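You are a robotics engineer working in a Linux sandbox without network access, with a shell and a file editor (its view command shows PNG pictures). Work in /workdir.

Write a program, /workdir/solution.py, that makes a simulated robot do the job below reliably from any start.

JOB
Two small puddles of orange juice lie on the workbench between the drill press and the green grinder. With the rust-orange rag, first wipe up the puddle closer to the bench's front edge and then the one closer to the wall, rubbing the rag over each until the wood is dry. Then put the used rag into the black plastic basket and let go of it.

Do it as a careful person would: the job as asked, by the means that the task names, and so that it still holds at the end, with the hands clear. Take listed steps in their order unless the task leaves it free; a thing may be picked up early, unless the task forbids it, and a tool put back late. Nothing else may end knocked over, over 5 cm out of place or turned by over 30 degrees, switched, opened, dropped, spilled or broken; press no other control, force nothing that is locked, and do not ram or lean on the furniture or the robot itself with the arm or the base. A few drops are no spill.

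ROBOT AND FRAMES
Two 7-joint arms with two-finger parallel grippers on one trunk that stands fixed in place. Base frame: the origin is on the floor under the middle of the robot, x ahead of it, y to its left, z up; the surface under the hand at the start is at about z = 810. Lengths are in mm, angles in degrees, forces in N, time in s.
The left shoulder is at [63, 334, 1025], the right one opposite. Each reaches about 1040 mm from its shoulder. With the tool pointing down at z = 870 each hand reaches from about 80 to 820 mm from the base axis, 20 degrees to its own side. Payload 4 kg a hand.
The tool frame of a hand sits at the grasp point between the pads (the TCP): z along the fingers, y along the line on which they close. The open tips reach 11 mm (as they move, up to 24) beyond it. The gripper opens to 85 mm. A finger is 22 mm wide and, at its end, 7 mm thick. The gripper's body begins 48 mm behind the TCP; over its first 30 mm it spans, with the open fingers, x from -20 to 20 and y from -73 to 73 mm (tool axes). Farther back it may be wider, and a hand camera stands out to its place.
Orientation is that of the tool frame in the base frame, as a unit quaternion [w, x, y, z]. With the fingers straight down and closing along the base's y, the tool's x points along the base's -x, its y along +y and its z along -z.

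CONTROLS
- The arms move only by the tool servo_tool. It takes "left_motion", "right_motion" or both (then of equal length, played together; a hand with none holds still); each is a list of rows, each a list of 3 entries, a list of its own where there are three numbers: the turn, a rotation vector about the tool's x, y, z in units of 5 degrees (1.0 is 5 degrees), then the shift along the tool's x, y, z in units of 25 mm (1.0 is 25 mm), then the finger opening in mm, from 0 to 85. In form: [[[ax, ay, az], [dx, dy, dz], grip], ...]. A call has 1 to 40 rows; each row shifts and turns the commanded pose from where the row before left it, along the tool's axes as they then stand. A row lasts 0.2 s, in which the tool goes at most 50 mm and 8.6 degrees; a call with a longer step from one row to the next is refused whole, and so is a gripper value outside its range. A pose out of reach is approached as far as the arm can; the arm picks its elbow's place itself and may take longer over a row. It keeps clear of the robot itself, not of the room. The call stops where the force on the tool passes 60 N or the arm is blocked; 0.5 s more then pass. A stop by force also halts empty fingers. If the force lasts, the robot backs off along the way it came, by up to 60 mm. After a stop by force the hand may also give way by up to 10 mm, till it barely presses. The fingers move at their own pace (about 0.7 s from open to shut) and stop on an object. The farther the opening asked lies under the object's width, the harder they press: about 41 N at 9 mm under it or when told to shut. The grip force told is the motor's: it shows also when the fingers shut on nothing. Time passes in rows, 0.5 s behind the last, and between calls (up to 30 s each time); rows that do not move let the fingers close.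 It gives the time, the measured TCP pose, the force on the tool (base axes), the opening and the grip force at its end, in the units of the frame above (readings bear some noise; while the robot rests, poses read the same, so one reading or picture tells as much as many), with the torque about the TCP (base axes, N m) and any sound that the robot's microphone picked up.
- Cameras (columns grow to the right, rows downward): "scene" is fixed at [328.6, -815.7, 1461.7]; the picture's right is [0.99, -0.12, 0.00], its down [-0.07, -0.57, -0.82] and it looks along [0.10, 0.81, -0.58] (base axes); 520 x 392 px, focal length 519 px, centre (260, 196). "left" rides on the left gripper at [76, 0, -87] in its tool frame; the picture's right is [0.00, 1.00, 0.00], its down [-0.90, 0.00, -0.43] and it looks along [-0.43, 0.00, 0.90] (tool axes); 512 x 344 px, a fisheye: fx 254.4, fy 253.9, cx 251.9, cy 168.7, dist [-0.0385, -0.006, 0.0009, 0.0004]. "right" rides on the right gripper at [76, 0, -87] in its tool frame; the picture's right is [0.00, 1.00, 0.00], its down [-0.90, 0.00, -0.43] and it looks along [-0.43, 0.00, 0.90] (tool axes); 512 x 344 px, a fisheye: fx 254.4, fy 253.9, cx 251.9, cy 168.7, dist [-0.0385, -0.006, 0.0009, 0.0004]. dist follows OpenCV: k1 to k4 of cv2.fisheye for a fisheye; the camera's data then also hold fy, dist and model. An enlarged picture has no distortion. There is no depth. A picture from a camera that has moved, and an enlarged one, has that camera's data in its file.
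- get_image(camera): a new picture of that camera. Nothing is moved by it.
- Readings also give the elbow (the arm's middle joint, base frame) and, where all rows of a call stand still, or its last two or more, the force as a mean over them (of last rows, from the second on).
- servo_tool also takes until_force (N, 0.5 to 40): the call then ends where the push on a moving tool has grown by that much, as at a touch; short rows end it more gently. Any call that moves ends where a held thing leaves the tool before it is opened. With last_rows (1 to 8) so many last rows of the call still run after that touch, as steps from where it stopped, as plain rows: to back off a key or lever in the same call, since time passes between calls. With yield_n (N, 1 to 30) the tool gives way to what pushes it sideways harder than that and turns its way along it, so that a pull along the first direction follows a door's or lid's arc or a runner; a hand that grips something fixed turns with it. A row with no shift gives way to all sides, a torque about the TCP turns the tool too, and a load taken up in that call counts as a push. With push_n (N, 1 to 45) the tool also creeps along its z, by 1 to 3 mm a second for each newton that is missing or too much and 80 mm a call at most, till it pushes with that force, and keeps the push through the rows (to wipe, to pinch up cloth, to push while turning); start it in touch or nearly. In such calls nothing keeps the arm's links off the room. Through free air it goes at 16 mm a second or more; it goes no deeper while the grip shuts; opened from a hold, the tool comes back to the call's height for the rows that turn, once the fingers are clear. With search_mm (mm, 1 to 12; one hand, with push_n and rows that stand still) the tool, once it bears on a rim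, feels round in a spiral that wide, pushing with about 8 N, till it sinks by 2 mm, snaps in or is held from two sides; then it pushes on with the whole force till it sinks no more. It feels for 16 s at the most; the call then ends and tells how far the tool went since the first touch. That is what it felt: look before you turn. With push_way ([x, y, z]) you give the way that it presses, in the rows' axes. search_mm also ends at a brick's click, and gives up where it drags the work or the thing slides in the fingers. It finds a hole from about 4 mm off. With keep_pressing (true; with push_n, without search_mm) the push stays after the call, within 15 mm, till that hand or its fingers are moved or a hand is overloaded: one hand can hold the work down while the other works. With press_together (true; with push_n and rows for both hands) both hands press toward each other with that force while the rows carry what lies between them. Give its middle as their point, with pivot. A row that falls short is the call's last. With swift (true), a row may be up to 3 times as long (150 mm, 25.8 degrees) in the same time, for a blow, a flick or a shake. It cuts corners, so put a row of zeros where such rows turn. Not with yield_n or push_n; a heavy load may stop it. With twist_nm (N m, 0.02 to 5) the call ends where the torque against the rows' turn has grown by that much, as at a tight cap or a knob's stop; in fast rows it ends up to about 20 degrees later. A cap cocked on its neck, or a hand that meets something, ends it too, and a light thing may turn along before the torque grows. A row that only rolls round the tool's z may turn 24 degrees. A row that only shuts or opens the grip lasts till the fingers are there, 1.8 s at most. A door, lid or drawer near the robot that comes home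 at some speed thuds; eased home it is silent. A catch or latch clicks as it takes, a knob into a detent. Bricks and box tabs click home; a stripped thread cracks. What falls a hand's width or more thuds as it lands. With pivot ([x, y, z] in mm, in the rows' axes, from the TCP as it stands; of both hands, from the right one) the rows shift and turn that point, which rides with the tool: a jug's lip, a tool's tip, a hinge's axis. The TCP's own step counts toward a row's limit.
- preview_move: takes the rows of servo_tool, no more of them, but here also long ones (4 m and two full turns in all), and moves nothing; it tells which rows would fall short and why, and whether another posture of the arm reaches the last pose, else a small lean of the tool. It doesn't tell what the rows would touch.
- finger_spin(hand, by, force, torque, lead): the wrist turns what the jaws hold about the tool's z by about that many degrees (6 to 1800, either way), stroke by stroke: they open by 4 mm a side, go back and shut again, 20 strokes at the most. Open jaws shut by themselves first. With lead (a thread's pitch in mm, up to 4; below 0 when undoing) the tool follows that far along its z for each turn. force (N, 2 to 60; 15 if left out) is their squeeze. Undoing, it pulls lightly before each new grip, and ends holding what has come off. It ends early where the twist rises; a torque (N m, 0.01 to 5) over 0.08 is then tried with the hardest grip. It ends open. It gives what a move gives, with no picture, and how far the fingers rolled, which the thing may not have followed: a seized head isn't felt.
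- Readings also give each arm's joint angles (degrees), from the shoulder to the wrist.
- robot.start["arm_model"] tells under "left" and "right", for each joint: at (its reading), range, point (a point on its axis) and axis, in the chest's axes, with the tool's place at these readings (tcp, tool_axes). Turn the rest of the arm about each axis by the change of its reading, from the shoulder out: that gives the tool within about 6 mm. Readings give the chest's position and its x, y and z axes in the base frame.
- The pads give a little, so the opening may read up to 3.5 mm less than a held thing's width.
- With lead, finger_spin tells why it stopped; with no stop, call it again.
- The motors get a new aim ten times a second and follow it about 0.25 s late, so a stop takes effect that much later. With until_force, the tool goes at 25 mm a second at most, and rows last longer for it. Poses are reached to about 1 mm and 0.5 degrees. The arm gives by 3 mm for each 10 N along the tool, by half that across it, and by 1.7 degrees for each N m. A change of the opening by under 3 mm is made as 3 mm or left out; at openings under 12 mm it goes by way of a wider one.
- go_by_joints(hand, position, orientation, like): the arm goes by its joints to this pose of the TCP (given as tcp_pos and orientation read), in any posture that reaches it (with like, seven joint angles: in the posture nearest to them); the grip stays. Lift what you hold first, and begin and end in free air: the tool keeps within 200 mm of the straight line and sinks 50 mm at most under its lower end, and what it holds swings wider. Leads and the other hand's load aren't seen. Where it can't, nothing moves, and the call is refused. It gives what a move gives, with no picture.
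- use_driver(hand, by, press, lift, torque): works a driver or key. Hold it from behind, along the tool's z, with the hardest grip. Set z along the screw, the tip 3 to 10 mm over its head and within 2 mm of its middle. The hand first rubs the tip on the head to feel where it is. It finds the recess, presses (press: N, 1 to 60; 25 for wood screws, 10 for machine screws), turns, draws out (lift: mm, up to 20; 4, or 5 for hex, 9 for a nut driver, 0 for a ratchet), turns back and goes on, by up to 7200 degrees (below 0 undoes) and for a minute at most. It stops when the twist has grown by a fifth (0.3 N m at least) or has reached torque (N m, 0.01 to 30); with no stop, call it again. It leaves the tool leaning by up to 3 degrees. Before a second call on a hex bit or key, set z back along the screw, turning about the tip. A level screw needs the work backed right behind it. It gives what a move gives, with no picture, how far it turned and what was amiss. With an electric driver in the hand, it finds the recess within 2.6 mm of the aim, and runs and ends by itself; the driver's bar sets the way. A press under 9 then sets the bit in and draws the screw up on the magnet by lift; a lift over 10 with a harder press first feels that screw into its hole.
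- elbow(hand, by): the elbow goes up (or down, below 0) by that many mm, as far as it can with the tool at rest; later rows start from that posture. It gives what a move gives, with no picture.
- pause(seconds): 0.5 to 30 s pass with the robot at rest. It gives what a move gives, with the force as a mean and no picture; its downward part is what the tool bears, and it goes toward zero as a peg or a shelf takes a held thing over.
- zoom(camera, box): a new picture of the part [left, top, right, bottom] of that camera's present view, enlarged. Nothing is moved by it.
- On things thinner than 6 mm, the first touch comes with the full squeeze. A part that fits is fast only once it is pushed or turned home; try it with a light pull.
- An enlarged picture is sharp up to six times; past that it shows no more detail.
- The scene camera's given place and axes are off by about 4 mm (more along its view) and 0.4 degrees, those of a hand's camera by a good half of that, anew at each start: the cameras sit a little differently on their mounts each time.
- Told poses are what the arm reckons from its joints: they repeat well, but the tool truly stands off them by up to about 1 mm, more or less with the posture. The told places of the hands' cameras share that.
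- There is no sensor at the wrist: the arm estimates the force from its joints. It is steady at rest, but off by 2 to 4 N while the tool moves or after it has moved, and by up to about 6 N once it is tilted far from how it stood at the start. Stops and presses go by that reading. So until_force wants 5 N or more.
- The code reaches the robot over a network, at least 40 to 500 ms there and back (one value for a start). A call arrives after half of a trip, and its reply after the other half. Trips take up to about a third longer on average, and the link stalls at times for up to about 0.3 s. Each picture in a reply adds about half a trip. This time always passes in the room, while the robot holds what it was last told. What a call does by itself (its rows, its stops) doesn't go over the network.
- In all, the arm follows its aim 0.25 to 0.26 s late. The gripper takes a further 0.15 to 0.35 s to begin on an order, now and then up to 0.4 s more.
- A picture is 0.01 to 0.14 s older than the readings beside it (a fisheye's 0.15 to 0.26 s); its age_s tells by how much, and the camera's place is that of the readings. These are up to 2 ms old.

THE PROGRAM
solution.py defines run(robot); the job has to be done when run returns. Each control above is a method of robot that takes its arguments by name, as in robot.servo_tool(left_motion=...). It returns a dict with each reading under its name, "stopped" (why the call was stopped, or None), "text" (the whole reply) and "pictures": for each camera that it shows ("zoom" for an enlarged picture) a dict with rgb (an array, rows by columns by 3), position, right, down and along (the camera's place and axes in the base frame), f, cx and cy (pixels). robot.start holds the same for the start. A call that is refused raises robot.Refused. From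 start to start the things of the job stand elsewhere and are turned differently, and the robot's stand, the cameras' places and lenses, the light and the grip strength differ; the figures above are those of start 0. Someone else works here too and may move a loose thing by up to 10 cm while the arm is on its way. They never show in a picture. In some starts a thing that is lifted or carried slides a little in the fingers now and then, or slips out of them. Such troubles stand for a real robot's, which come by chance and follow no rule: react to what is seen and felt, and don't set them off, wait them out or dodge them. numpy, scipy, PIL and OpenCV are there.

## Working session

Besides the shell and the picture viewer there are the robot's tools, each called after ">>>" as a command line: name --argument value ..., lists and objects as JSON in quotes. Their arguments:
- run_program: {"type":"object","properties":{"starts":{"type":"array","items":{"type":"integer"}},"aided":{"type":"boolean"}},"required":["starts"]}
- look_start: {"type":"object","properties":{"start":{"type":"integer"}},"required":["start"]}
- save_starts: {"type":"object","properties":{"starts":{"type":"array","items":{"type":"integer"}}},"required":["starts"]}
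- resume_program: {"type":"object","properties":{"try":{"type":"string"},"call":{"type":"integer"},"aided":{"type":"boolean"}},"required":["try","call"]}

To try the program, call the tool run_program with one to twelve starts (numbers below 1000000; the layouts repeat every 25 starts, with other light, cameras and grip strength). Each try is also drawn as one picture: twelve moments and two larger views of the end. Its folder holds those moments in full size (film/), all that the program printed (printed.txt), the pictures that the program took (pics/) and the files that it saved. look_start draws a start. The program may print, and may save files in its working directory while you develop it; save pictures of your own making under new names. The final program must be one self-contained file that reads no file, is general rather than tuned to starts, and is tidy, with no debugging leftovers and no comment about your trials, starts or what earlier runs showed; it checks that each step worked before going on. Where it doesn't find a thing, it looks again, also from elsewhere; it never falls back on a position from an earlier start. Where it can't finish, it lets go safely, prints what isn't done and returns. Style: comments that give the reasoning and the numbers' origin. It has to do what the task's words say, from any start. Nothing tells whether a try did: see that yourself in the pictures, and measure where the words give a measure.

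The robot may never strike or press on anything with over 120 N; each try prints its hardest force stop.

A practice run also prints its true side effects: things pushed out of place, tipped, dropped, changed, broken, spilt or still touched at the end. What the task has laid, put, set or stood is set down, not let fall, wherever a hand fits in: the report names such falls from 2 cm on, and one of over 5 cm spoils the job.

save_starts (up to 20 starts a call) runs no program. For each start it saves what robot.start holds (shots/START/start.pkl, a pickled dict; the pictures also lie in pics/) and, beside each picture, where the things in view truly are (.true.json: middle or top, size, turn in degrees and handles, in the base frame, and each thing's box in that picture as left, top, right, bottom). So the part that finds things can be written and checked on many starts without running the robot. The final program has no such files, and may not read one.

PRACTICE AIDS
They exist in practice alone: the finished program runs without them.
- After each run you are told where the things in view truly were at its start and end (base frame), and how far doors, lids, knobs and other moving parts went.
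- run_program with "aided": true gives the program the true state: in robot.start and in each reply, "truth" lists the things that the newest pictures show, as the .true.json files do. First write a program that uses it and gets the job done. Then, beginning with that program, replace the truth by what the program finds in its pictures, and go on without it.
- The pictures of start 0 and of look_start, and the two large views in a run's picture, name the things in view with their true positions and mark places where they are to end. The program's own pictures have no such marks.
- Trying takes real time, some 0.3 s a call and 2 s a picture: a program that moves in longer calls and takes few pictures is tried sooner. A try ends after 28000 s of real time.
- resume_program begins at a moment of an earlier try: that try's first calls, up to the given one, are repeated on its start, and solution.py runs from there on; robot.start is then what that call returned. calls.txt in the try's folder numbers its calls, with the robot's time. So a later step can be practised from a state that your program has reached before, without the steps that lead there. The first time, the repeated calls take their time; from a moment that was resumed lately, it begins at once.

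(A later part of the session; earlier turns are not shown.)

>>> run_program --starts '[70014,71002,72022,73012,74024,75023,76006,77017,78003,79007,80001,81018]'

```text
start 70014: the program ran to its end; ended at 126 s after 80 calls; force stops 0; side effects: none; picture: runs/031_start70014/film.png
truly, at the start (base frame, mm): shop rag middle [870.0, 48.0, 811.0], its own corners [[971.0, -1.0, 811.0], [969.0, -1.0, 813.0], [771.0, 4.0, 812.0], [771.0, 1.0, 811.0]], 52% lying open; plastic basket middle [415.0, -13.0, 855.0], turned -102.0 degrees; drill press guard middle [556.0, 330.0, 1300.0], turned to 85.0 degrees (shut 0.0, open 85.0); drill press chuck middle [690.0, 330.0, 1207.0], turned to 0.0 degrees (shut 0.0, open 360.0); drill press switch middle [620.0, 355.0, 1373.0], turned to -0.0 degrees (shut 0.0, open 50.0); wire wheel middle [590.0, -225.0, 970.0], turned to 0.0 degrees (shut 0.0, open 360.0); drill press quill middle [690.0, 330.0, 1307.0], slid to -0.0 (shut 0.0, open 70.0); aluminium spacer middle [480.0, 340.0, 820.0], turned -90.0 degrees; drill press feed lever middle [740.0, 226.0, 1370.0], turned to -0.0 degrees (shut 0.0, open 120.0); pine cleat middle [480.0, 450.0, 820.0], turned -90.0 degrees; bench grinder switch middle [500.0, -360.0, 853.0], turned to -0.0 degrees (shut 0.0, open 50.0)
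truly, at the end (base frame, mm): shop rag middle [421.0, -20.0, 826.0], its own corners [[427.0, -9.0, 815.0], [468.0, -20.0, 818.0], [449.0, -93.0, 817.0], [448.0, -98.0, 815.0]], 23% lying open; plastic basket middle [415.0, -13.0, 855.0], turned -103.0 degrees; drill press guard middle [556.0, 330.0, 1300.0], turned to 85.0 degrees (shut 0.0, open 85.0); wire wheel middle [590.0, -225.0, 970.0], turned to 0.0 degrees (shut 0.0, open 360.0); drill press switch middle [620.0, 355.0, 1373.0], turned to -0.0 degrees (shut 0.0, open 50.0); drill press chuck middle [690.0, 330.0, 1207.0], turned to 0.0 degrees (shut 0.0, open 360.0); drill press quill middle [690.0, 330.0, 1307.0], slid to -0.0 (shut 0.0, open 70.0); aluminium spacer middle [480.0, 340.0, 820.0], turned -90.0 degrees; pine cleat middle [480.0, 450.0, 820.0], turned -90.0 degrees; bench grinder switch middle [500.0, -360.0, 853.0], turned to -0.0 degrees (shut 0.0, open 50.0)
truly, parts that move: drill press guard turns from 0 (shut) to 85 (open) degrees: 85 at the start, 85 to 85 on the way, 85 at the end; drill press chuck turns from 0 (shut) to 360 (open) degrees: 0 at the start, 0 to 0 on the way, 0 at the end; drill press switch turns from 0 (shut) to 50 (open) degrees: -0 at the start, -0 to -0 on the way, -0 at the end; wire wheel turns from 0 (shut) to 360 (open) degrees: 0 at the start, 0 to 0 on the way, 0 at the end; drill press quill slides from 0 (shut) to 70 (open) mm: -0 at the start, -0 to -0 on the way, -0 at the end; drill press feed lever turns from 0 (shut) to 120 (open) degrees: -0 at the start, -0 to -0 on the way, -0 at the end; bench grinder switch turns from 0 (shut) to 50 (open) degrees: -0 at the start, -0 to -0 on the way, -0 at the end
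The wood is dry and the rag is in the basket.

start 71002: the program ran to its end; ended at 121 s after 80 calls; force stops 0; side effects: none; picture: runs/031_start71002/film.png
truly, at the start (base frame, mm): shop rag middle [870.0, -2.0, 811.0], its own corners [[971.0, -51.0, 811.0], [969.0, -51.0, 813.0], [771.0, -46.0, 812.0], [771.0, -49.0, 811.0]], 52% lying open; plastic basket middle [419.0, -71.0, 855.0], turned 1.0 degrees; drill press guard middle [556.0, 280.0, 1300.0], turned to 85.0 degrees (shut 0.0, open 85.0); drill press chuck middle [690.0, 280.0, 1207.0], turned to 0.0 degrees (shut 0.0, open 360.0); aluminium spacer middle [480.0, 290.0, 820.0], turned -90.0 degrees; drill press quill middle [690.0, 280.0, 1307.0], slid to -0.0 (shut 0.0, open 70.0); wire wheel middle [590.0, -275.0, 970.0], turned to 0.0 degrees (shut 0.0, open 360.0); pine cleat middle [480.0, 400.0, 820.0], turned -90.0 degrees; drill press feed lever middle [740.0, 176.0, 1370.0], turned to -0.0 degrees (shut 0.0, open 120.0)
truly, at the end (base frame, mm): shop rag middle [417.0, -65.0, 826.0], its own corners [[433.0, -58.0, 815.0], [430.0, -69.0, 819.0], [345.0, -109.0, 816.0], [354.0, -120.0, 815.0]], 23% lying open; plastic basket middle [419.0, -71.0, 855.0], turned 1.0 degrees; drill press guard middle [556.0, 280.0, 1300.0], turned to 85.0 degrees (shut 0.0, open 85.0); wire wheel middle [590.0, -275.0, 970.0], turned to 0.0 degrees (shut 0.0, open 360.0); drill press chuck middle [690.0, 280.0, 1207.0], turned to 0.0 degrees (shut 0.0, open 360.0); drill press quill middle [690.0, 280.0, 1307.0], slid to -0.0 (shut 0.0, open 70.0); aluminium spacer middle [480.0, 290.0, 820.0], turned -90.0 degrees; pine cleat middle [480.0, 400.0, 820.0], turned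 -90.0 degrees; bench grinder switch middle [500.0, -410.0, 853.0], turned to -0.0 degrees (shut 0.0, open 50.0)
truly, parts that move: drill press guard turns from 0 (shut) to 85 (open) degrees: 85 at the start, 85 to 85 on the way, 85 at the end; drill press chuck turns from 0 (shut) to 360 (open) degrees: 0 at the start, 0 to 0 on the way, 0 at the end; drill press quill slides from 0 (shut) to 70 (open) mm: -0 at the start, -0 to -0 on the way, -0 at the end; wire wheel turns from 0 (shut) to 360 (open) degrees: 0 at the start, 0 to 0 on the way, 0 at the end; drill press feed lever turns from 0 (shut) to 120 (open) degrees: -0 at the start, -0 to -0 on the way, -0 at the end; bench grinder switch turns from 0 (shut) to 50 (open) degrees: -0 at the start, -0 to -0 on the way, -0 at the end
The wood is dry and the rag is in the basket.

start 72022: the program ran to its end; ended at 115 s after 80 calls; force stops 0; side effects: none; picture: runs/031_start72022/film.png
truly, at the start (base frame, mm): shop rag middle [820.0, 48.0, 811.0], its own corners [[921.0, -1.0, 811.0], [919.0, -1.0, 813.0], [721.0, 4.0, 812.0], [721.0, 1.0, 811.0]], 52% lying open; plastic basket middle [372.0, -14.0, 855.0], turned 99.0 degrees; wire wheel middle [540.0, -225.0, 970.0], turned to 0.0 degrees (shut 0.0, open 360.0); drill press guard middle [506.0, 330.0, 1300.0], turned to 85.0 degrees (shut 0.0, open 85.0); drill press chuck middle [640.0, 330.0, 1207.0], turned to 0.0 degrees (shut 0.0, open 360.0); bench grinder switch middle [450.0, -360.0, 853.0], turned to -0.0 degrees (shut 0.0, open 50.0); drill press feed lever middle [690.0, 226.0, 1370.0], turned to -0.0 degrees (shut 0.0, open 120.0); angle bracket middle [742.0, -150.0, 835.0], turned -90.0 degrees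; aluminium spacer middle [430.0, 340.0, 820.0], turned -90.0 degrees
truly, at the end (base frame, mm): shop rag middle [372.0, -16.0, 826.0], its own corners [[388.0, -9.0, 815.0], [393.0, -2.0, 815.0], [411.0, -51.0, 815.0], [407.0, -48.0, 822.0]], 21% lying open; plastic basket middle [372.0, -14.0, 855.0], turned 99.0 degrees; drill press guard middle [506.0, 330.0, 1300.0], turned to 85.0 degrees (shut 0.0, open 85.0); wire wheel middle [540.0, -225.0, 970.0], turned to 0.0 degrees (shut 0.0, open 360.0); drill press chuck middle [640.0, 330.0, 1207.0], turned to 0.0 degrees (shut 0.0, open 360.0); drill press quill middle [640.0, 330.0, 1307.0], slid to -0.0 (shut 0.0, open 70.0); aluminium spacer middle [430.0, 340.0, 820.0], turned -90.0 degrees; pine cleat middle [430.0, 450.0, 820.0], turned -90.0 degrees; bench grinder switch middle [450.0, -360.0, 853.0], turned to -0.0 degrees (shut 0.0, open 50.0)
truly, parts that move: wire wheel turns from 0 (shut) to 360 (open) degrees: 0 at the start, 0 to 0 on the way, 0 at the end; drill press guard turns from 0 (shut) to 85 (open) degrees: 85 at the start, 85 to 85 on the way, 85 at the end; drill press chuck turns from 0 (shut) to 360 (open) degrees: 0 at the start, 0 to 0 on the way, 0 at the end; bench grinder switch turns from 0 (shut) to 50 (open) degrees: -0 at the start, -0 to -0 on the way, -0 at the end; drill press feed lever turns from 0 (shut) to 120 (open) degrees: -0 at the start, -0 to -0 on the way, -0 at the end; drill press quill slides from 0 (shut) to 70 (open) mm: -0 at the start, -0 to -0 on the way, -0 at the end
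The wood is dry and the rag is in the basket.

start 73012: the program ran to its end; ended at 145 s after 80 calls; force stops 0; side effects: none; picture: runs/031_start73012/film.png
truly, at the start (base frame, mm): shop rag middle [820.0, -52.0, 811.0], its own corners [[921.0, -101.0, 811.0], [919.0, -101.0, 813.0], [721.0, -96.0, 812.0], [721.0, -99.0, 811.0]], 52% lying open; plastic basket middle [401.0, -112.0, 855.0], turned -108.0 degrees; wire wheel middle [540.0, -325.0, 970.0], turned to 0.0 degrees (shut 0.0, open 360.0); drill press chuck middle [640.0, 230.0, 1207.0], turned to 0.0 degrees (shut 0.0, open 360.0); drill press quill middle [640.0, 230.0, 1307.0], slid to -0.0 (shut 0.0, open 70.0); drill press feed lever middle [690.0, 126.0, 1370.0], turned to -0.0 degrees (shut 0.0, open 120.0); aluminium spacer middle [430.0, 240.0, 820.0], turned -90.0 degrees; bench grinder switch middle [450.0, -460.0, 853.0], turned to -0.0 degrees (shut 0.0, open 50.0); pine cleat middle [430.0, 350.0, 820.0], turned -90.0 degrees
truly, at the end (base frame, mm): shop rag middle [408.0, -109.0, 827.0], its own corners [[422.0, -97.0, 815.0], [452.0, -92.0, 815.0], [437.0, -167.0, 815.0], [409.0, -143.0, 817.0]], 22% lying open; plastic basket middle [401.0, -112.0, 855.0], turned -108.0 degrees; drill press guard middle [506.0, 230.0, 1300.0], turned to 85.0 degrees (shut 0.0, open 85.0); wire wheel middle [540.0, -325.0, 970.0], turned to 0.0 degrees (shut 0.0, open 360.0); drill press chuck middle [640.0, 230.0, 1207.0], turned to 0.0 degrees (shut 0.0, open 360.0); drill press quill middle [640.0, 230.0, 1307.0], slid to -0.0 (shut 0.0, open 70.0); aluminium spacer middle [430.0, 240.0, 820.0], turned -90.0 degrees; pine cleat middle [430.0, 350.0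, 820.0], turned -90.0 degrees; bench grinder switch middle [450.0, -460.0, 853.0], turned to -0.0 degrees (shut 0.0, open 50.0); angle bracket middle [746.0, -250.0, 835.0], turned -90.0 degrees
truly, parts that move: wire wheel turns from 0 (shut) to 360 (open) degrees: 0 at the start, 0 to 0 on the way, 0 at the end; drill press chuck turns from 0 (shut) to 360 (open) degrees: 0 at the start, 0 to 0 on the way, 0 at the end; drill press quill slides from 0 (shut) to 70 (open) mm: -0 at the start, -0 to -0 on the way, -0 at the end; drill press feed lever turns from 0 (shut) to 120 (open) degrees: -0 at the start, -0 to -0 on the way, -0 at the end; bench grinder switch turns from 0 (shut) to 50 (open) degrees: -0 at the start, -0 to -0 on the way, -0 at the end; drill press guard turns from 0 (shut) to 85 (open) degrees: 85 at the start, 85 to 85 on the way, 85 at the end
The wood is dry and the rag is in the basket.

start 74024: the program ran to its end; ended at 132 s after 80 calls; force stops 0; side effects: none; picture: runs/031_start74024/film.png
truly, at the start (base frame, mm): shop rag middle [770.0, -52.0, 811.0], its own corners [[871.0, -101.0, 811.0], [869.0, -101.0, 813.0], [671.0, -96.0, 812.0], [671.0, -99.0, 811.0]], 52% lying open; plastic basket middle [382.0, -137.0, 855.0], turned -79.0 degrees; drill press guard middle [456.0, 230.0, 1300.0], turned to 85.0 degrees (shut 0.0, open 85.0); wire wheel middle [490.0, -325.0, 970.0], turned to 0.0 degrees (shut 0.0, open 360.0); drill press chuck middle [590.0, 230.0, 1207.0], turned to 0.0 degrees (shut 0.0, open 360.0); drill press quill middle [590.0, 230.0, 1307.0], slid to -0.0 (shut 0.0, open 70.0); drill press feed lever middle [640.0, 126.0, 1370.0], turned to -0.0 degrees (shut 0.0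, open 120.0); bench grinder switch middle [400.0, -460.0, 853.0], turned to -0.0 degrees (shut 0.0, open 50.0); aluminium spacer middle [380.0, 240.0, 820.0], turned -90.0 degrees; angle bracket middle [690.0, -250.0, 835.0], turned -90.0 degrees
truly, at the end (base frame, mm): shop rag middle [384.0, -145.0, 827.0], its own corners [[408.0, -135.0, 815.0], [402.0, -127.0, 815.0], [454.0, -192.0, 815.0], [429.0, -167.0, 816.0]], 22% lying open; plastic basket middle [382.0, -137.0, 855.0], turned -79.0 degrees; wire wheel middle [490.0, -325.0, 970.0], turned to 0.0 degrees (shut 0.0, open 360.0); drill press guard middle [456.0, 230.0, 1300.0], turned to 85.0 degrees (shut 0.0, open 85.0); drill press chuck middle [590.0, 230.0, 1207.0], turned to 0.0 degrees (shut 0.0, open 360.0); drill press quill middle [590.0, 230.0, 1307.0], slid to -0.0 (shut 0.0, open 70.0); aluminium spacer middle [380.0, 240.0, 820.0], turned -90.0 degrees; pine cleat middle [380.0, 350.0, 820.0], turned -90.0 degrees; bench grinder switch middle [400.0, -460.0, 853.0], turned to -0.0 degrees (shut 0.0, open 50.0); angle bracket middle [690.0, -250.0, 835.0], turned -90.0 degrees
truly, parts that move: drill press guard turns from 0 (shut) to 85 (open) degrees: 85 at the start, 85 to 85 on the way, 85 at the end; wire wheel turns from 0 (shut) to 360 (open) degrees: 0 at the start, 0 to 0 on the way, 0 at the end; drill press chuck turns from 0 (shut) to 360 (open) degrees: 0 at the start, 0 to 0 on the way, 0 at the end; drill press quill slides from 0 (shut) to 70 (open) mm: -0 at the start, -0 to -0 on the way, -0 at the end; drill press feed lever turns from 0 (shut) to 120 (open) degrees: -0 at the start, -0 to -0 on the way, -0 at the end; bench grinder switch turns from 0 (shut) to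 50 (open) degrees: -0 at the start, -0 to -0 on the way, -0 at the end
The wood is dry and the rag is in the basket.

start 75023: the program ran to its end; ended at 116 s after 80 calls; force stops 0; side effects: none; picture: runs/031_start75023/film.png
truly, at the start (base frame, mm): shop rag middle [770.0, -52.0, 811.0], its own corners [[871.0, -101.0, 811.0], [869.0, -101.0, 813.0], [671.0, -96.0, 812.0], [671.0, -99.0, 811.0]], 52% lying open; plastic basket middle [342.0, -145.0, 855.0], turned 149.0 degrees; drill press chuck middle [590.0, 230.0, 1207.0], turned to 0.0 degrees (shut 0.0, open 360.0); drill press quill middle [590.0, 230.0, 1307.0], slid to -0.0 (shut 0.0, open 70.0); aluminium spacer middle [380.0, 240.0, 820.0], turned -90.0 degrees; wire wheel middle [490.0, -325.0, 970.0], turned to 0.0 degrees (shut 0.0, open 360.0); drill press feed lever middle [640.0, 126.0, 1370.0], turned to -0.0 degrees (shut 0.0, open 120.0); pine cleat middle [380.0, 350.0, 820.0], turned -90.0 degrees; bench grinder switch middle [400.0, -460.0, 853.0], turned to -0.0 degrees (shut 0.0, open 50.0)
truly, at the end (base frame, mm): shop rag middle [340.0, -151.0, 828.0], its own corners [[334.0, -168.0, 815.0], [336.0, -170.0, 816.0], [284.0, -185.0, 815.0], [286.0, -186.0, 815.0]], 19% lying open; plastic basket middle [342.0, -145.0, 855.0], turned 149.0 degrees; drill press guard middle [456.0, 230.0, 1300.0], turned to 85.0 degrees (shut 0.0, open 85.0); wire wheel middle [490.0, -325.0, 970.0], turned to 0.0 degrees (shut 0.0, open 360.0); drill press chuck middle [590.0, 230.0, 1207.0], turned to 0.0 degrees (shut 0.0, open 360.0); drill press quill middle [590.0, 230.0, 1307.0], slid to -0.0 (shut 0.0, open 70.0); aluminium spacer middle [380.0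, 240.0, 820.0], turned -90.0 degrees; pine cleat middle [380.0, 350.0, 820.0], turned -90.0 degrees; bench grinder switch middle [400.0, -460.0, 853.0], turned to -0.0 degrees (shut 0.0, open 50.0)
truly, parts that move: drill press chuck turns from 0 (shut) to 360 (open) degrees: 0 at the start, 0 to 0 on the way, 0 at the end; drill press quill slides from 0 (shut) to 70 (open) mm: -0 at the start, -0 to -0 on the way, -0 at the end; wire wheel turns from 0 (shut) to 360 (open) degrees: 0 at the start, 0 to 0 on the way, 0 at the end; drill press feed lever turns from 0 (shut) to 120 (open) degrees: -0 at the start, -0 to -0 on the way, -0 at the end; bench grinder switch turns from 0 (shut) to 50 (open) degrees: -0 at the start, -0 to -0 on the way, -0 at the end; drill press guard turns from 0 (shut) to 85 (open) degrees: 85 at the start, 85 to 85 on the way, 85 at the end
The wood is dry and the rag is in the basket.

start 76006: the program ran to its end; ended at 116 s after 80 calls; force stops 0; side effects: none; picture: runs/031_start76006/film.png
truly, at the start (base frame, mm): shop rag middle [770.0, -2.0, 811.0], its own corners [[871.0, -51.0, 811.0], [869.0, -51.0, 813.0], [671.0, -46.0, 812.0], [671.0, -49.0, 811.0]], 52% lying open; plastic basket middle [448.0, -135.0, 855.0], turned -179.0 degrees; drill press chuck middle [590.0, 280.0, 1207.0], turned to 0.0 degrees (shut 0.0, open 360.0); wire wheel middle [490.0, -275.0, 970.0], turned to 0.0 degrees (shut 0.0, open 360.0); drill press quill middle [590.0, 280.0, 1307.0], slid to -0.0 (shut 0.0, open 70.0); drill press feed lever middle [640.0, 176.0, 1370.0], turned to -0.0 degrees (shut 0.0, open 120.0); aluminium spacer middle [380.0, 290.0, 820.0], turned -90.0 degrees; bench grinder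 switch middle [400.0, -410.0, 853.0], turned to -0.0 degrees (shut 0.0, open 50.0); pine cleat middle [380.0, 400.0, 820.0], turned -90.0 degrees
truly, at the end (base frame, mm): shop rag middle [446.0, -143.0, 828.0], its own corners [[471.0, -156.0, 815.0], [470.0, -166.0, 815.0], [368.0, -151.0, 817.0], [377.0, -166.0, 815.0]], 17% lying open; plastic basket middle [448.0, -135.0, 855.0], turned -179.0 degrees; wire wheel middle [490.0, -275.0, 970.0], turned to 0.0 degrees (shut 0.0, open 360.0); drill press guard middle [456.0, 280.0, 1300.0], turned to 85.0 degrees (shut 0.0, open 85.0); drill press quill middle [590.0, 280.0, 1307.0], slid to -0.0 (shut 0.0, open 70.0); aluminium spacer middle [380.0, 290.0, 820.0], turned -90.0 degrees; pine cleat middle [380.0, 400.0, 820.0], turned -90.0 degrees; angle bracket middle [750.0, -200.0, 835.0], turned -90.0 degrees
truly, parts that move: drill press chuck turns from 0 (shut) to 360 (open) degrees: 0 at the start, 0 to 0 on the way, 0 at the end; wire wheel turns from 0 (shut) to 360 (open) degrees: 0 at the start, 0 to 0 on the way, 0 at the end; drill press quill slides from 0 (shut) to 70 (open) mm: -0 at the start, -0 to -0 on the way, -0 at the end; drill press feed lever turns from 0 (shut) to 120 (open) degrees: -0 at the start, -0 to -0 on the way, -0 at the end; bench grinder switch turns from 0 (shut) to 50 (open) degrees: -0 at the start, -0 to -0 on the way, -0 at the end; drill press guard turns from 0 (shut) to 85 (open) degrees: 85 at the start, 85 to 85 on the way, 85 at the end; buffing wheel turns from 0 (shut) to 360 (open) degrees: 0 at the start, 0 to 0 on the way, 0 at the end
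The wood is dry and the rag is in the basket.

start 77017: the program ran to its end; ended at 128 s after 80 calls; force stops 0; side effects: none; picture: runs/031_start77017/film.png
truly, at the start (base frame, mm): shop rag middle [820.0, -2.0, 811.0], its own corners [[921.0, -51.0, 811.0], [919.0, -51.0, 813.0], [721.0, -46.0, 812.0], [721.0, -49.0, 811.0]], 52% lying open; plastic basket middle [402.0, -112.0, 855.0], turned 146.0 degrees; wire wheel middle [540.0, -275.0, 970.0], turned to 0.0 degrees (shut 0.0, open 360.0); drill press guard middle [506.0, 280.0, 1300.0], turned to 85.0 degrees (shut 0.0, open 85.0); drill press chuck middle [640.0, 280.0, 1207.0], turned to 0.0 degrees (shut 0.0, open 360.0); drill press quill middle [640.0, 280.0, 1307.0], slid to -0.0 (shut 0.0, open 70.0); bench grinder switch middle [450.0, -410.0, 853.0], turned to -0.0 degrees (shut 0.0, open 50.0); drill press feed lever middle [690.0, 176.0, 1370.0], turned to -0.0 degrees (shut 0.0, open 120.0); aluminium spacer middle [430.0, 290.0, 820.0], turned -90.0 degrees
truly, at the end (base frame, mm): shop rag middle [399.0, -111.0, 827.0], its own corners [[406.0, -121.0, 815.0], [394.0, -154.0, 824.0], [317.0, -94.0, 815.0], [337.0, -137.0, 815.0]], 20% lying open; plastic basket middle [402.0, -112.0, 855.0], turned 146.0 degrees; wire wheel middle [540.0, -275.0, 970.0], turned to 0.0 degrees (shut 0.0, open 360.0); drill press guard middle [506.0, 280.0, 1300.0], turned to 85.0 degrees (shut 0.0, open 85.0); drill press chuck middle [640.0, 280.0, 1207.0], turned to 0.0 degrees (shut 0.0, open 360.0); drill press quill middle [640.0, 280.0, 1307.0], slid to -0.0 (shut 0.0, open 70.0); aluminium spacer middle [430.0, 290.0, 820.0], turned -90.0 degrees; bench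 grinder switch middle [450.0, -410.0, 853.0], turned to -0.0 degrees (shut 0.0, open 50.0); pine cleat middle [430.0, 400.0, 820.0], turned -90.0 degrees
truly, parts that move: wire wheel turns from 0 (shut) to 360 (open) degrees: 0 at the start, 0 to 0 on the way, 0 at the end; drill press guard turns from 0 (shut) to 85 (open) degrees: 85 at the start, 85 to 85 on the way, 85 at the end; drill press chuck turns from 0 (shut) to 360 (open) degrees: 0 at the start, 0 to 0 on the way, 0 at the end; drill press quill slides from 0 (shut) to 70 (open) mm: -0 at the start, -0 to -0 on the way, -0 at the end; bench grinder switch turns from 0 (shut) to 50 (open) degrees: -0 at the start, -0 to -0 on the way, -0 at the end; drill press feed lever turns from 0 (shut) to 120 (open) degrees: -0 at the start, -0 to -0 on the way, -0 at the end
The wood is dry and the rag is in the basket.

start 78003: the program ran to its end; ended at 120 s after 80 calls; force stops 0; side effects: none; picture: runs/031_start78003/film.png
truly, at the start (base frame, mm): shop rag middle [870.0, -52.0, 811.0], its own corners [[971.0, -101.0, 811.0], [969.0, -101.0, 813.0], [771.0, -96.0, 812.0], [771.0, -99.0, 811.0]], 52% lying open; plastic basket middle [427.0, -208.0, 855.0], turned 126.0 degrees; drill press chuck middle [690.0, 230.0, 1207.0], turned to 0.0 degrees (shut 0.0, open 360.0); wire wheel middle [590.0, -325.0, 970.0], turned to 0.0 degrees (shut 0.0, open 360.0); aluminium spacer middle [480.0, 240.0, 820.0], turned -90.0 degrees; drill press quill middle [690.0, 230.0, 1307.0], slid to -0.0 (shut 0.0, open 70.0); pine cleat middle [480.0, 350.0, 820.0], turned -90.0 degrees; bench grinder switch middle [500.0, -460.0, 853.0], turned to -0.0 degrees (shut 0.0, open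 50.0); drill press feed lever middle [740.0, 126.0, 1370.0], turned to -0.0 degrees (shut 0.0, open 120.0)
truly, at the end (base frame, mm): shop rag middle [430.0, -208.0, 826.0], its own corners [[418.0, -246.0, 816.0], [423.0, -249.0, 815.0], [396.0, -133.0, 815.0], [388.0, -135.0, 815.0]], 20% lying open; plastic basket middle [427.0, -208.0, 855.0], turned 126.0 degrees; wire wheel middle [590.0, -325.0, 970.0], turned to 0.0 degrees (shut 0.0, open 360.0); drill press guard middle [556.0, 230.0, 1300.0], turned to 85.0 degrees (shut 0.0, open 85.0); drill press chuck middle [690.0, 230.0, 1207.0], turned to 0.0 degrees (shut 0.0, open 360.0); bench grinder switch middle [500.0, -460.0, 853.0], turned to -0.0 degrees (shut 0.0, open 50.0); drill press quill middle [690.0, 230.0, 1307.0], slid to -0.0 (shut 0.0, open 70.0); aluminium spacer middle [480.0, 240.0, 820.0], turned -90.0 degrees; pine cleat middle [480.0, 350.0, 820.0], turned -90.0 degrees
truly, parts that move: drill press chuck turns from 0 (shut) to 360 (open) degrees: 0 at the start, 0 to 0 on the way, 0 at the end; wire wheel turns from 0 (shut) to 360 (open) degrees: 0 at the start, 0 to 0 on the way, 0 at the end; drill press quill slides from 0 (shut) to 70 (open) mm: -0 at the start, -0 to -0 on the way, -0 at the end; bench grinder switch turns from 0 (shut) to 50 (open) degrees: -0 at the start, -0 to -0 on the way, -0 at the end; drill press feed lever turns from 0 (shut) to 120 (open) degrees: -0 at the start, -0 to -0 on the way, -0 at the end; drill press guard turns from 0 (shut) to 85 (open) degrees: 85 at the start, 85 to 85 on the way, 85 at the end
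The wood is dry and the rag is in the basket.

start 79007: the program ran to its end; ended at 156 s after 80 calls; force stops 0; side effects: none; picture: runs/031_start79007/film.png
truly, at the start (base frame, mm): shop rag middle [870.0, -52.0, 811.0], its own corners [[971.0, -101.0, 811.0], [969.0, -101.0, 813.0], [771.0, -96.0, 812.0], [771.0, -99.0, 811.0]], 52% lying open; plastic basket middle [437.0, -183.0, 855.0], turned 141.0 degrees; drill press guard middle [556.0, 230.0, 1300.0], turned to 85.0 degrees (shut 0.0, open 85.0); drill press chuck middle [690.0, 230.0, 1207.0], turned to 0.0 degrees (shut 0.0, open 360.0); drill press quill middle [690.0, 230.0, 1307.0], slid to -0.0 (shut 0.0, open 70.0); wire wheel middle [590.0, -325.0, 970.0], turned to 0.0 degrees (shut 0.0, open 360.0); aluminium spacer middle [480.0, 240.0, 820.0], turned -90.0 degrees; pine cleat middle [480.0, 350.0, 820.0], turned -90.0 degrees; drill press feed lever middle [740.0, 126.0, 1370.0], turned to -0.0 degrees (shut 0.0, open 120.0)
truly, at the end (base frame, mm): shop rag middle [427.0, -198.0, 826.0], its own corners [[422.0, -208.0, 816.0], [422.0, -212.0, 815.0], [383.0, -222.0, 815.0], [386.0, -223.0, 815.0]], 22% lying open; plastic basket middle [437.0, -183.0, 855.0], turned 141.0 degrees; wire wheel middle [590.0, -325.0, 970.0], turned to 0.0 degrees (shut 0.0, open 360.0); drill press guard middle [556.0, 230.0, 1300.0], turned to 85.0 degrees (shut 0.0, open 85.0); drill press chuck middle [690.0, 230.0, 1207.0], turned to 0.0 degrees (shut 0.0, open 360.0); bench grinder switch middle [500.0, -460.0, 853.0], turned to -0.0 degrees (shut 0.0, open 50.0); drill press quill middle [690.0, 230.0, 1307.0], slid to -0.0 (shut 0.0, open 70.0); aluminium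 spacer middle [480.0, 240.0, 820.0], turned -90.0 degrees; pine cleat middle [480.0, 350.0, 820.0], turned -90.0 degrees
truly, parts that move: drill press guard turns from 0 (shut) to 85 (open) degrees: 85 at the start, 85 to 85 on the way, 85 at the end; drill press chuck turns from 0 (shut) to 360 (open) degrees: 0 at the start, 0 to 0 on the way, 0 at the end; drill press quill slides from 0 (shut) to 70 (open) mm: -0 at the start, -0 to -0 on the way, -0 at the end; wire wheel turns from 0 (shut) to 360 (open) degrees: 0 at the start, 0 to 0 on the way, 0 at the end; drill press feed lever turns from 0 (shut) to 120 (open) degrees: -0 at the start, -0 to -0 on the way, -0 at the end; bench grinder switch turns from 0 (shut) to 50 (open) degrees: -0 at the start, -0 to -0 on the way, -0 at the end
The wood is dry and the rag is in the basket.

start 80001: the program ran to its end; ended at 131 s after 80 calls; force stops 0; side effects: none; picture: runs/031_start80001/film.png
truly, at the start (base frame, mm): shop rag middle [820.0, 48.0, 811.0], its own corners [[921.0, -1.0, 811.0], [919.0, -1.0, 813.0], [721.0, 4.0, 812.0], [721.0, 1.0, 811.0]], 52% lying open; plastic basket middle [364.0, -96.0, 855.0], turned -91.0 degrees; drill press chuck middle [640.0, 330.0, 1207.0], turned to 0.0 degrees (shut 0.0, open 360.0); wire wheel middle [540.0, -225.0, 970.0], turned to 0.0 degrees (shut 0.0, open 360.0); aluminium spacer middle [430.0, 340.0, 820.0], turned -90.0 degrees; bench grinder switch middle [450.0, -360.0, 853.0], turned to -0.0 degrees (shut 0.0, open 50.0); pine cleat middle [430.0, 450.0, 820.0], turned -90.0 degrees
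truly, at the end (base frame, mm): shop rag middle [366.0, -102.0, 828.0], its own corners [[360.0, -94.0, 815.0], [361.0, -92.0, 815.0], [393.0, -167.0, 816.0], [400.0, -164.0, 815.0]], 18% lying open; plastic basket middle [364.0, -96.0, 855.0], turned -91.0 degrees; wire wheel middle [540.0, -225.0, 970.0], turned to 0.0 degrees (shut 0.0, open 360.0); drill press guard middle [506.0, 330.0, 1300.0], turned to 85.0 degrees (shut 0.0, open 85.0); drill press chuck middle [640.0, 330.0, 1207.0], turned to 0.0 degrees (shut 0.0, open 360.0); bench grinder switch middle [450.0, -360.0, 853.0], turned to -0.0 degrees (shut 0.0, open 50.0); drill press quill middle [640.0, 330.0, 1307.0], slid to -0.0 (shut 0.0, open 70.0); aluminium spacer middle [430.0, 340.0, 820.0], turned -90.0 degrees; pine cleat middle [430.0, 450.0, 820.0], turned -90.0 degrees
truly, parts that move: drill press chuck turns from 0 (shut) to 360 (open) degrees: 0 at the start, 0 to 0 on the way, 0 at the end; wire wheel turns from 0 (shut) to 360 (open) degrees: 0 at the start, 0 to 0 on the way, 0 at the end; bench grinder switch turns from 0 (shut) to 50 (open) degrees: -0 at the start, -0 to -0 on the way, -0 at the end; drill press feed lever turns from 0 (shut) to 120 (open) degrees: -0 at the start, -0 to -0 on the way, -0 at the end; drill press guard turns from 0 (shut) to 85 (open) degrees: 85 at the start, 85 to 85 on the way, 85 at the end; drill press quill slides from 0 (shut) to 70 (open) mm: -0 at the start, -0 to -0 on the way, -0 at the end
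The wood is dry and the rag is in the basket.

start 81018: the program ran to its end; ended at 131 s after 80 calls; force stops 0; side effects: none; picture: runs/031_start81018/film.png
truly, at the start (base frame, mm): shop rag middle [770.0, 48.0, 811.0], its own corners [[871.0, -1.0, 811.0], [869.0, -1.0, 813.0], [671.0, 4.0, 812.0], [671.0, 1.0, 811.0]], 52% lying open; plastic basket middle [338.0, -267.0, 855.0], turned 63.0 degrees; wire wheel middle [490.0, -225.0, 970.0], turned to 0.0 degrees (shut 0.0, open 360.0); drill press guard middle [456.0, 330.0, 1300.0], turned to 85.0 degrees (shut 0.0, open 85.0); drill press chuck middle [590.0, 330.0, 1207.0], turned to 0.0 degrees (shut 0.0, open 360.0); bench grinder switch middle [400.0, -360.0, 853.0], turned to -0.0 degrees (shut 0.0, open 50.0); drill press quill middle [590.0, 330.0, 1307.0], slid to -0.0 (shut 0.0, open 70.0); drill press feed lever middle [640.0, 226.0, 1370.0], turned to -0.0 degrees (shut 0.0, open 120.0); angle bracket middle [712.0, -150.0, 835.0], turned -90.0 degrees; buffing wheel middle [490.0, -535.0, 970.0], turned to 0.0 degrees (shut 0.0, open 360.0); aluminium spacer middle [380.0, 340.0, 820.0], turned -90.0 degrees
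truly, at the end (base frame, mm): shop rag middle [320.0, -277.0, 827.0], its own corners [[359.0, -280.0, 816.0], [358.0, -277.0, 815.0], [279.0, -314.0, 815.0], [295.0, -328.0, 815.0]], 18% lying open; plastic basket middle [338.0, -267.0, 855.0], turned 63.0 degrees; wire wheel middle [490.0, -225.0, 970.0], turned to 0.0 degrees (shut 0.0, open 360.0); drill press guard middle [456.0, 330.0, 1300.0], turned to 85.0 degrees (shut 0.0, open 85.0); bench grinder switch middle [400.0, -360.0, 853.0], turned to -0.0 degrees (shut 0.0, open 50.0); buffing wheel middle [490.0, -535.0, 970.0], turned to 0.0 degrees (shut 0.0, open 360.0); drill press chuck middle [590.0, 330.0, 1207.0], turned to 0.0 degrees (shut 0.0, open 360.0); drill press quill middle [590.0, 330.0, 1307.0], slid to -0.0 (shut 0.0, open 70.0); aluminium spacer middle [380.0, 340.0, 820.0], turned -90.0 degrees; pine cleat middle [380.0, 450.0, 820.0], turned -90.0 degrees; brass door knob middle [310.0, -640.0, 857.0], turned 0.0 degrees
truly, parts that move: wire wheel turns from 0 (shut) to 360 (open) degrees: 0 at the start, 0 to 0 on the way, 0 at the end; drill press guard turns from 0 (shut) to 85 (open) degrees: 85 at the start, 85 to 85 on the way, 85 at the end; drill press chuck turns from 0 (shut) to 360 (open) degrees: 0 at the start, 0 to 0 on the way, 0 at the end; bench grinder switch turns from 0 (shut) to 50 (open) degrees: -0 at the start, -0 to -0 on the way, -0 at the end; drill press quill slides from 0 (shut) to 70 (open) mm: -0 at the start, -0 to -0 on the way, -0 at the end; drill press feed lever turns from 0 (shut) to 120 (open) degrees: -0 at the start, -0 to -0 on the way, -0 at the end; buffing wheel turns from 0 (shut) to 360 (open) degrees: 0 at the start, 0 to 0 on the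 way, 0 at the end
The wood is dry and the rag is in the basket.
```

```bash
cd /workdir && md5sum solution.py runs/031_start70014/solution.py && R=$(ls runs | grep ^031_); python3 t_w.py $R; python3 - <<'EOF'
import glob,cv2,numpy as np
ims=[]
for r in sorted(glob.glob('runs/031_*')):
    f=sorted(glob.glob(r+'/pics/*_right.png'))[-1]
    im=cv2.resize(cv2.imread(f),(384,258),interpolation=cv2.INTER_AREA); cv2.putText(im,r[14:],(3,14),0,.5,(0,255,255),1); ims.append(im)
cv2.imwrite('view/m.png',np.vstack([np.hstack(ims[i:i+4]) for i in range(0,12,4)]))
EOF
```

```text
dcb026eb09274ddbc65562e70fb35284  solution.py
dcb026eb09274ddbc65562e70fb35284  runs/031_start70014/solution.py
```

View /workdir/view/w.png

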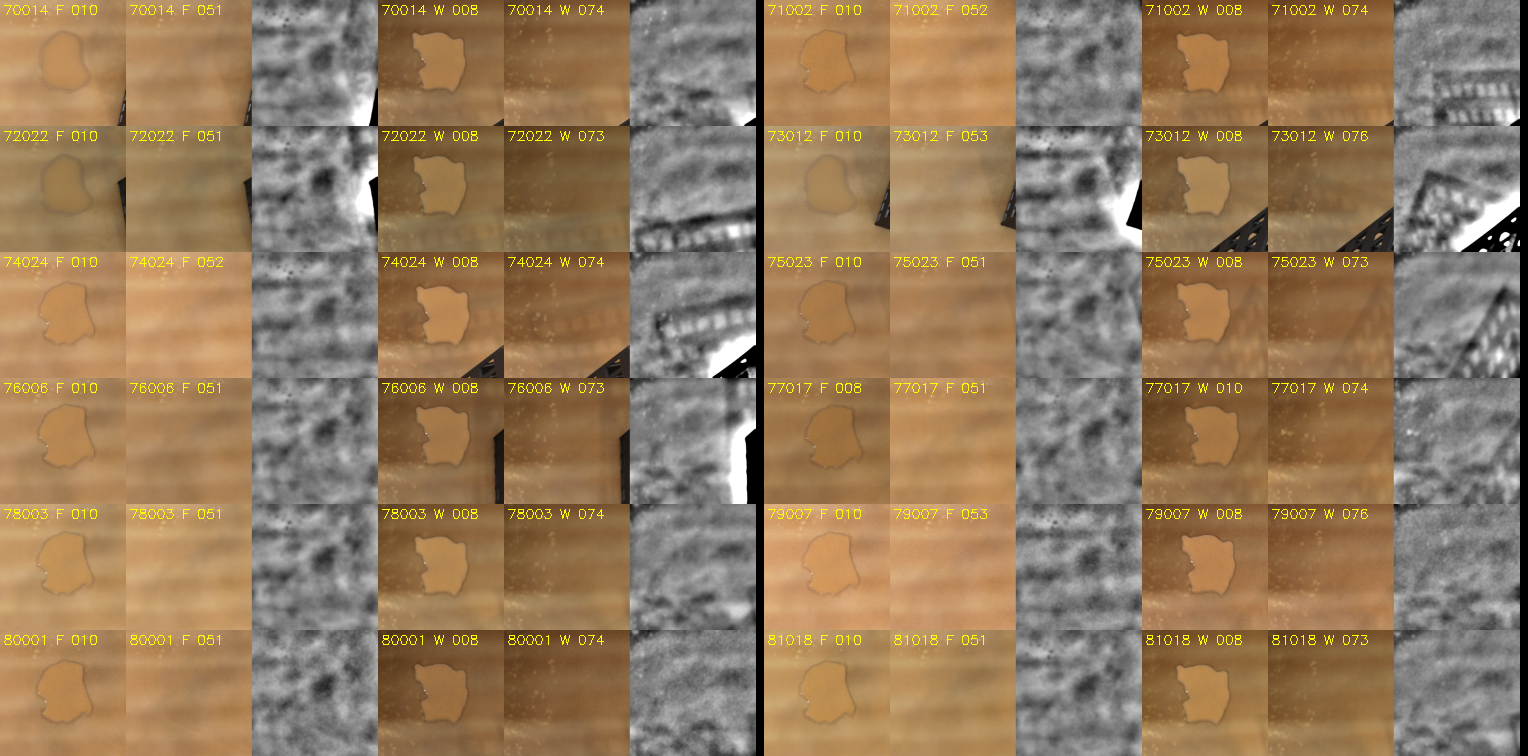

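View /workdir/view/m.png

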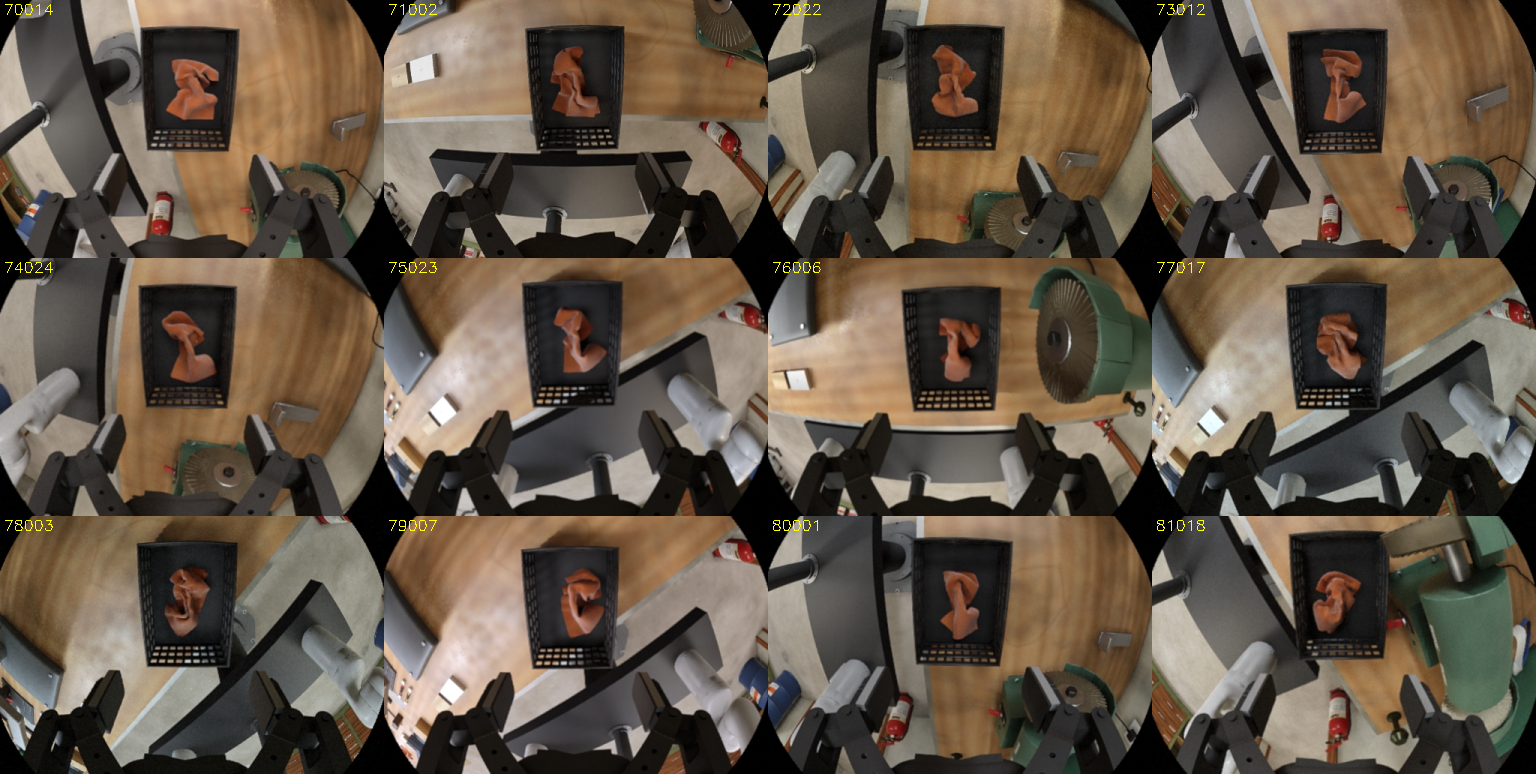

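```bash
cd /workdir && md5sum solution.py && wc -l solution.py && python3 -m py_compile solution.py && echo compiled && ls && grep -n -i -E "open\(|truth|imwrite|\.save\(|pickle|trial|earlier run|start 0|debug" solution.py
```

```text
dcb026eb09274ddbc65562e70fb35284  solution.py
924 solution.py
compiled
__pycache__
build.sh
data.py
e1.py
e10.py
e11.py
e12.py
e13.py
e2.py
e3.py
e4.py
e5.py
e6.py
e7.py
e8.py
e9.py
final.py
geo.py
kin.py
lib.py
mont.py
montage.py
old_final.py
pics
runs
shots
sol_v24.py
solution.py
src
start0
t_all.py
t_b.py
t_b2.py
t_b3.py
t_b4.py
t_b5.py
t_d.py
t_d2.py
t_d3.py
t_d4.py
t_d5.py
t_f.py
t_g.py
t_j.py
t_k.py
t_l.py
t_m.py
t_o.py
t_o2.py
t_p.py
t_plan.py
t_r.py
t_r2.py
t_s.py
t_s2.py
t_see.py
t_v.py
t_w.py
t_w2.py
t_w3.py
t_x.py
t_y.py
t_z.py
view
```

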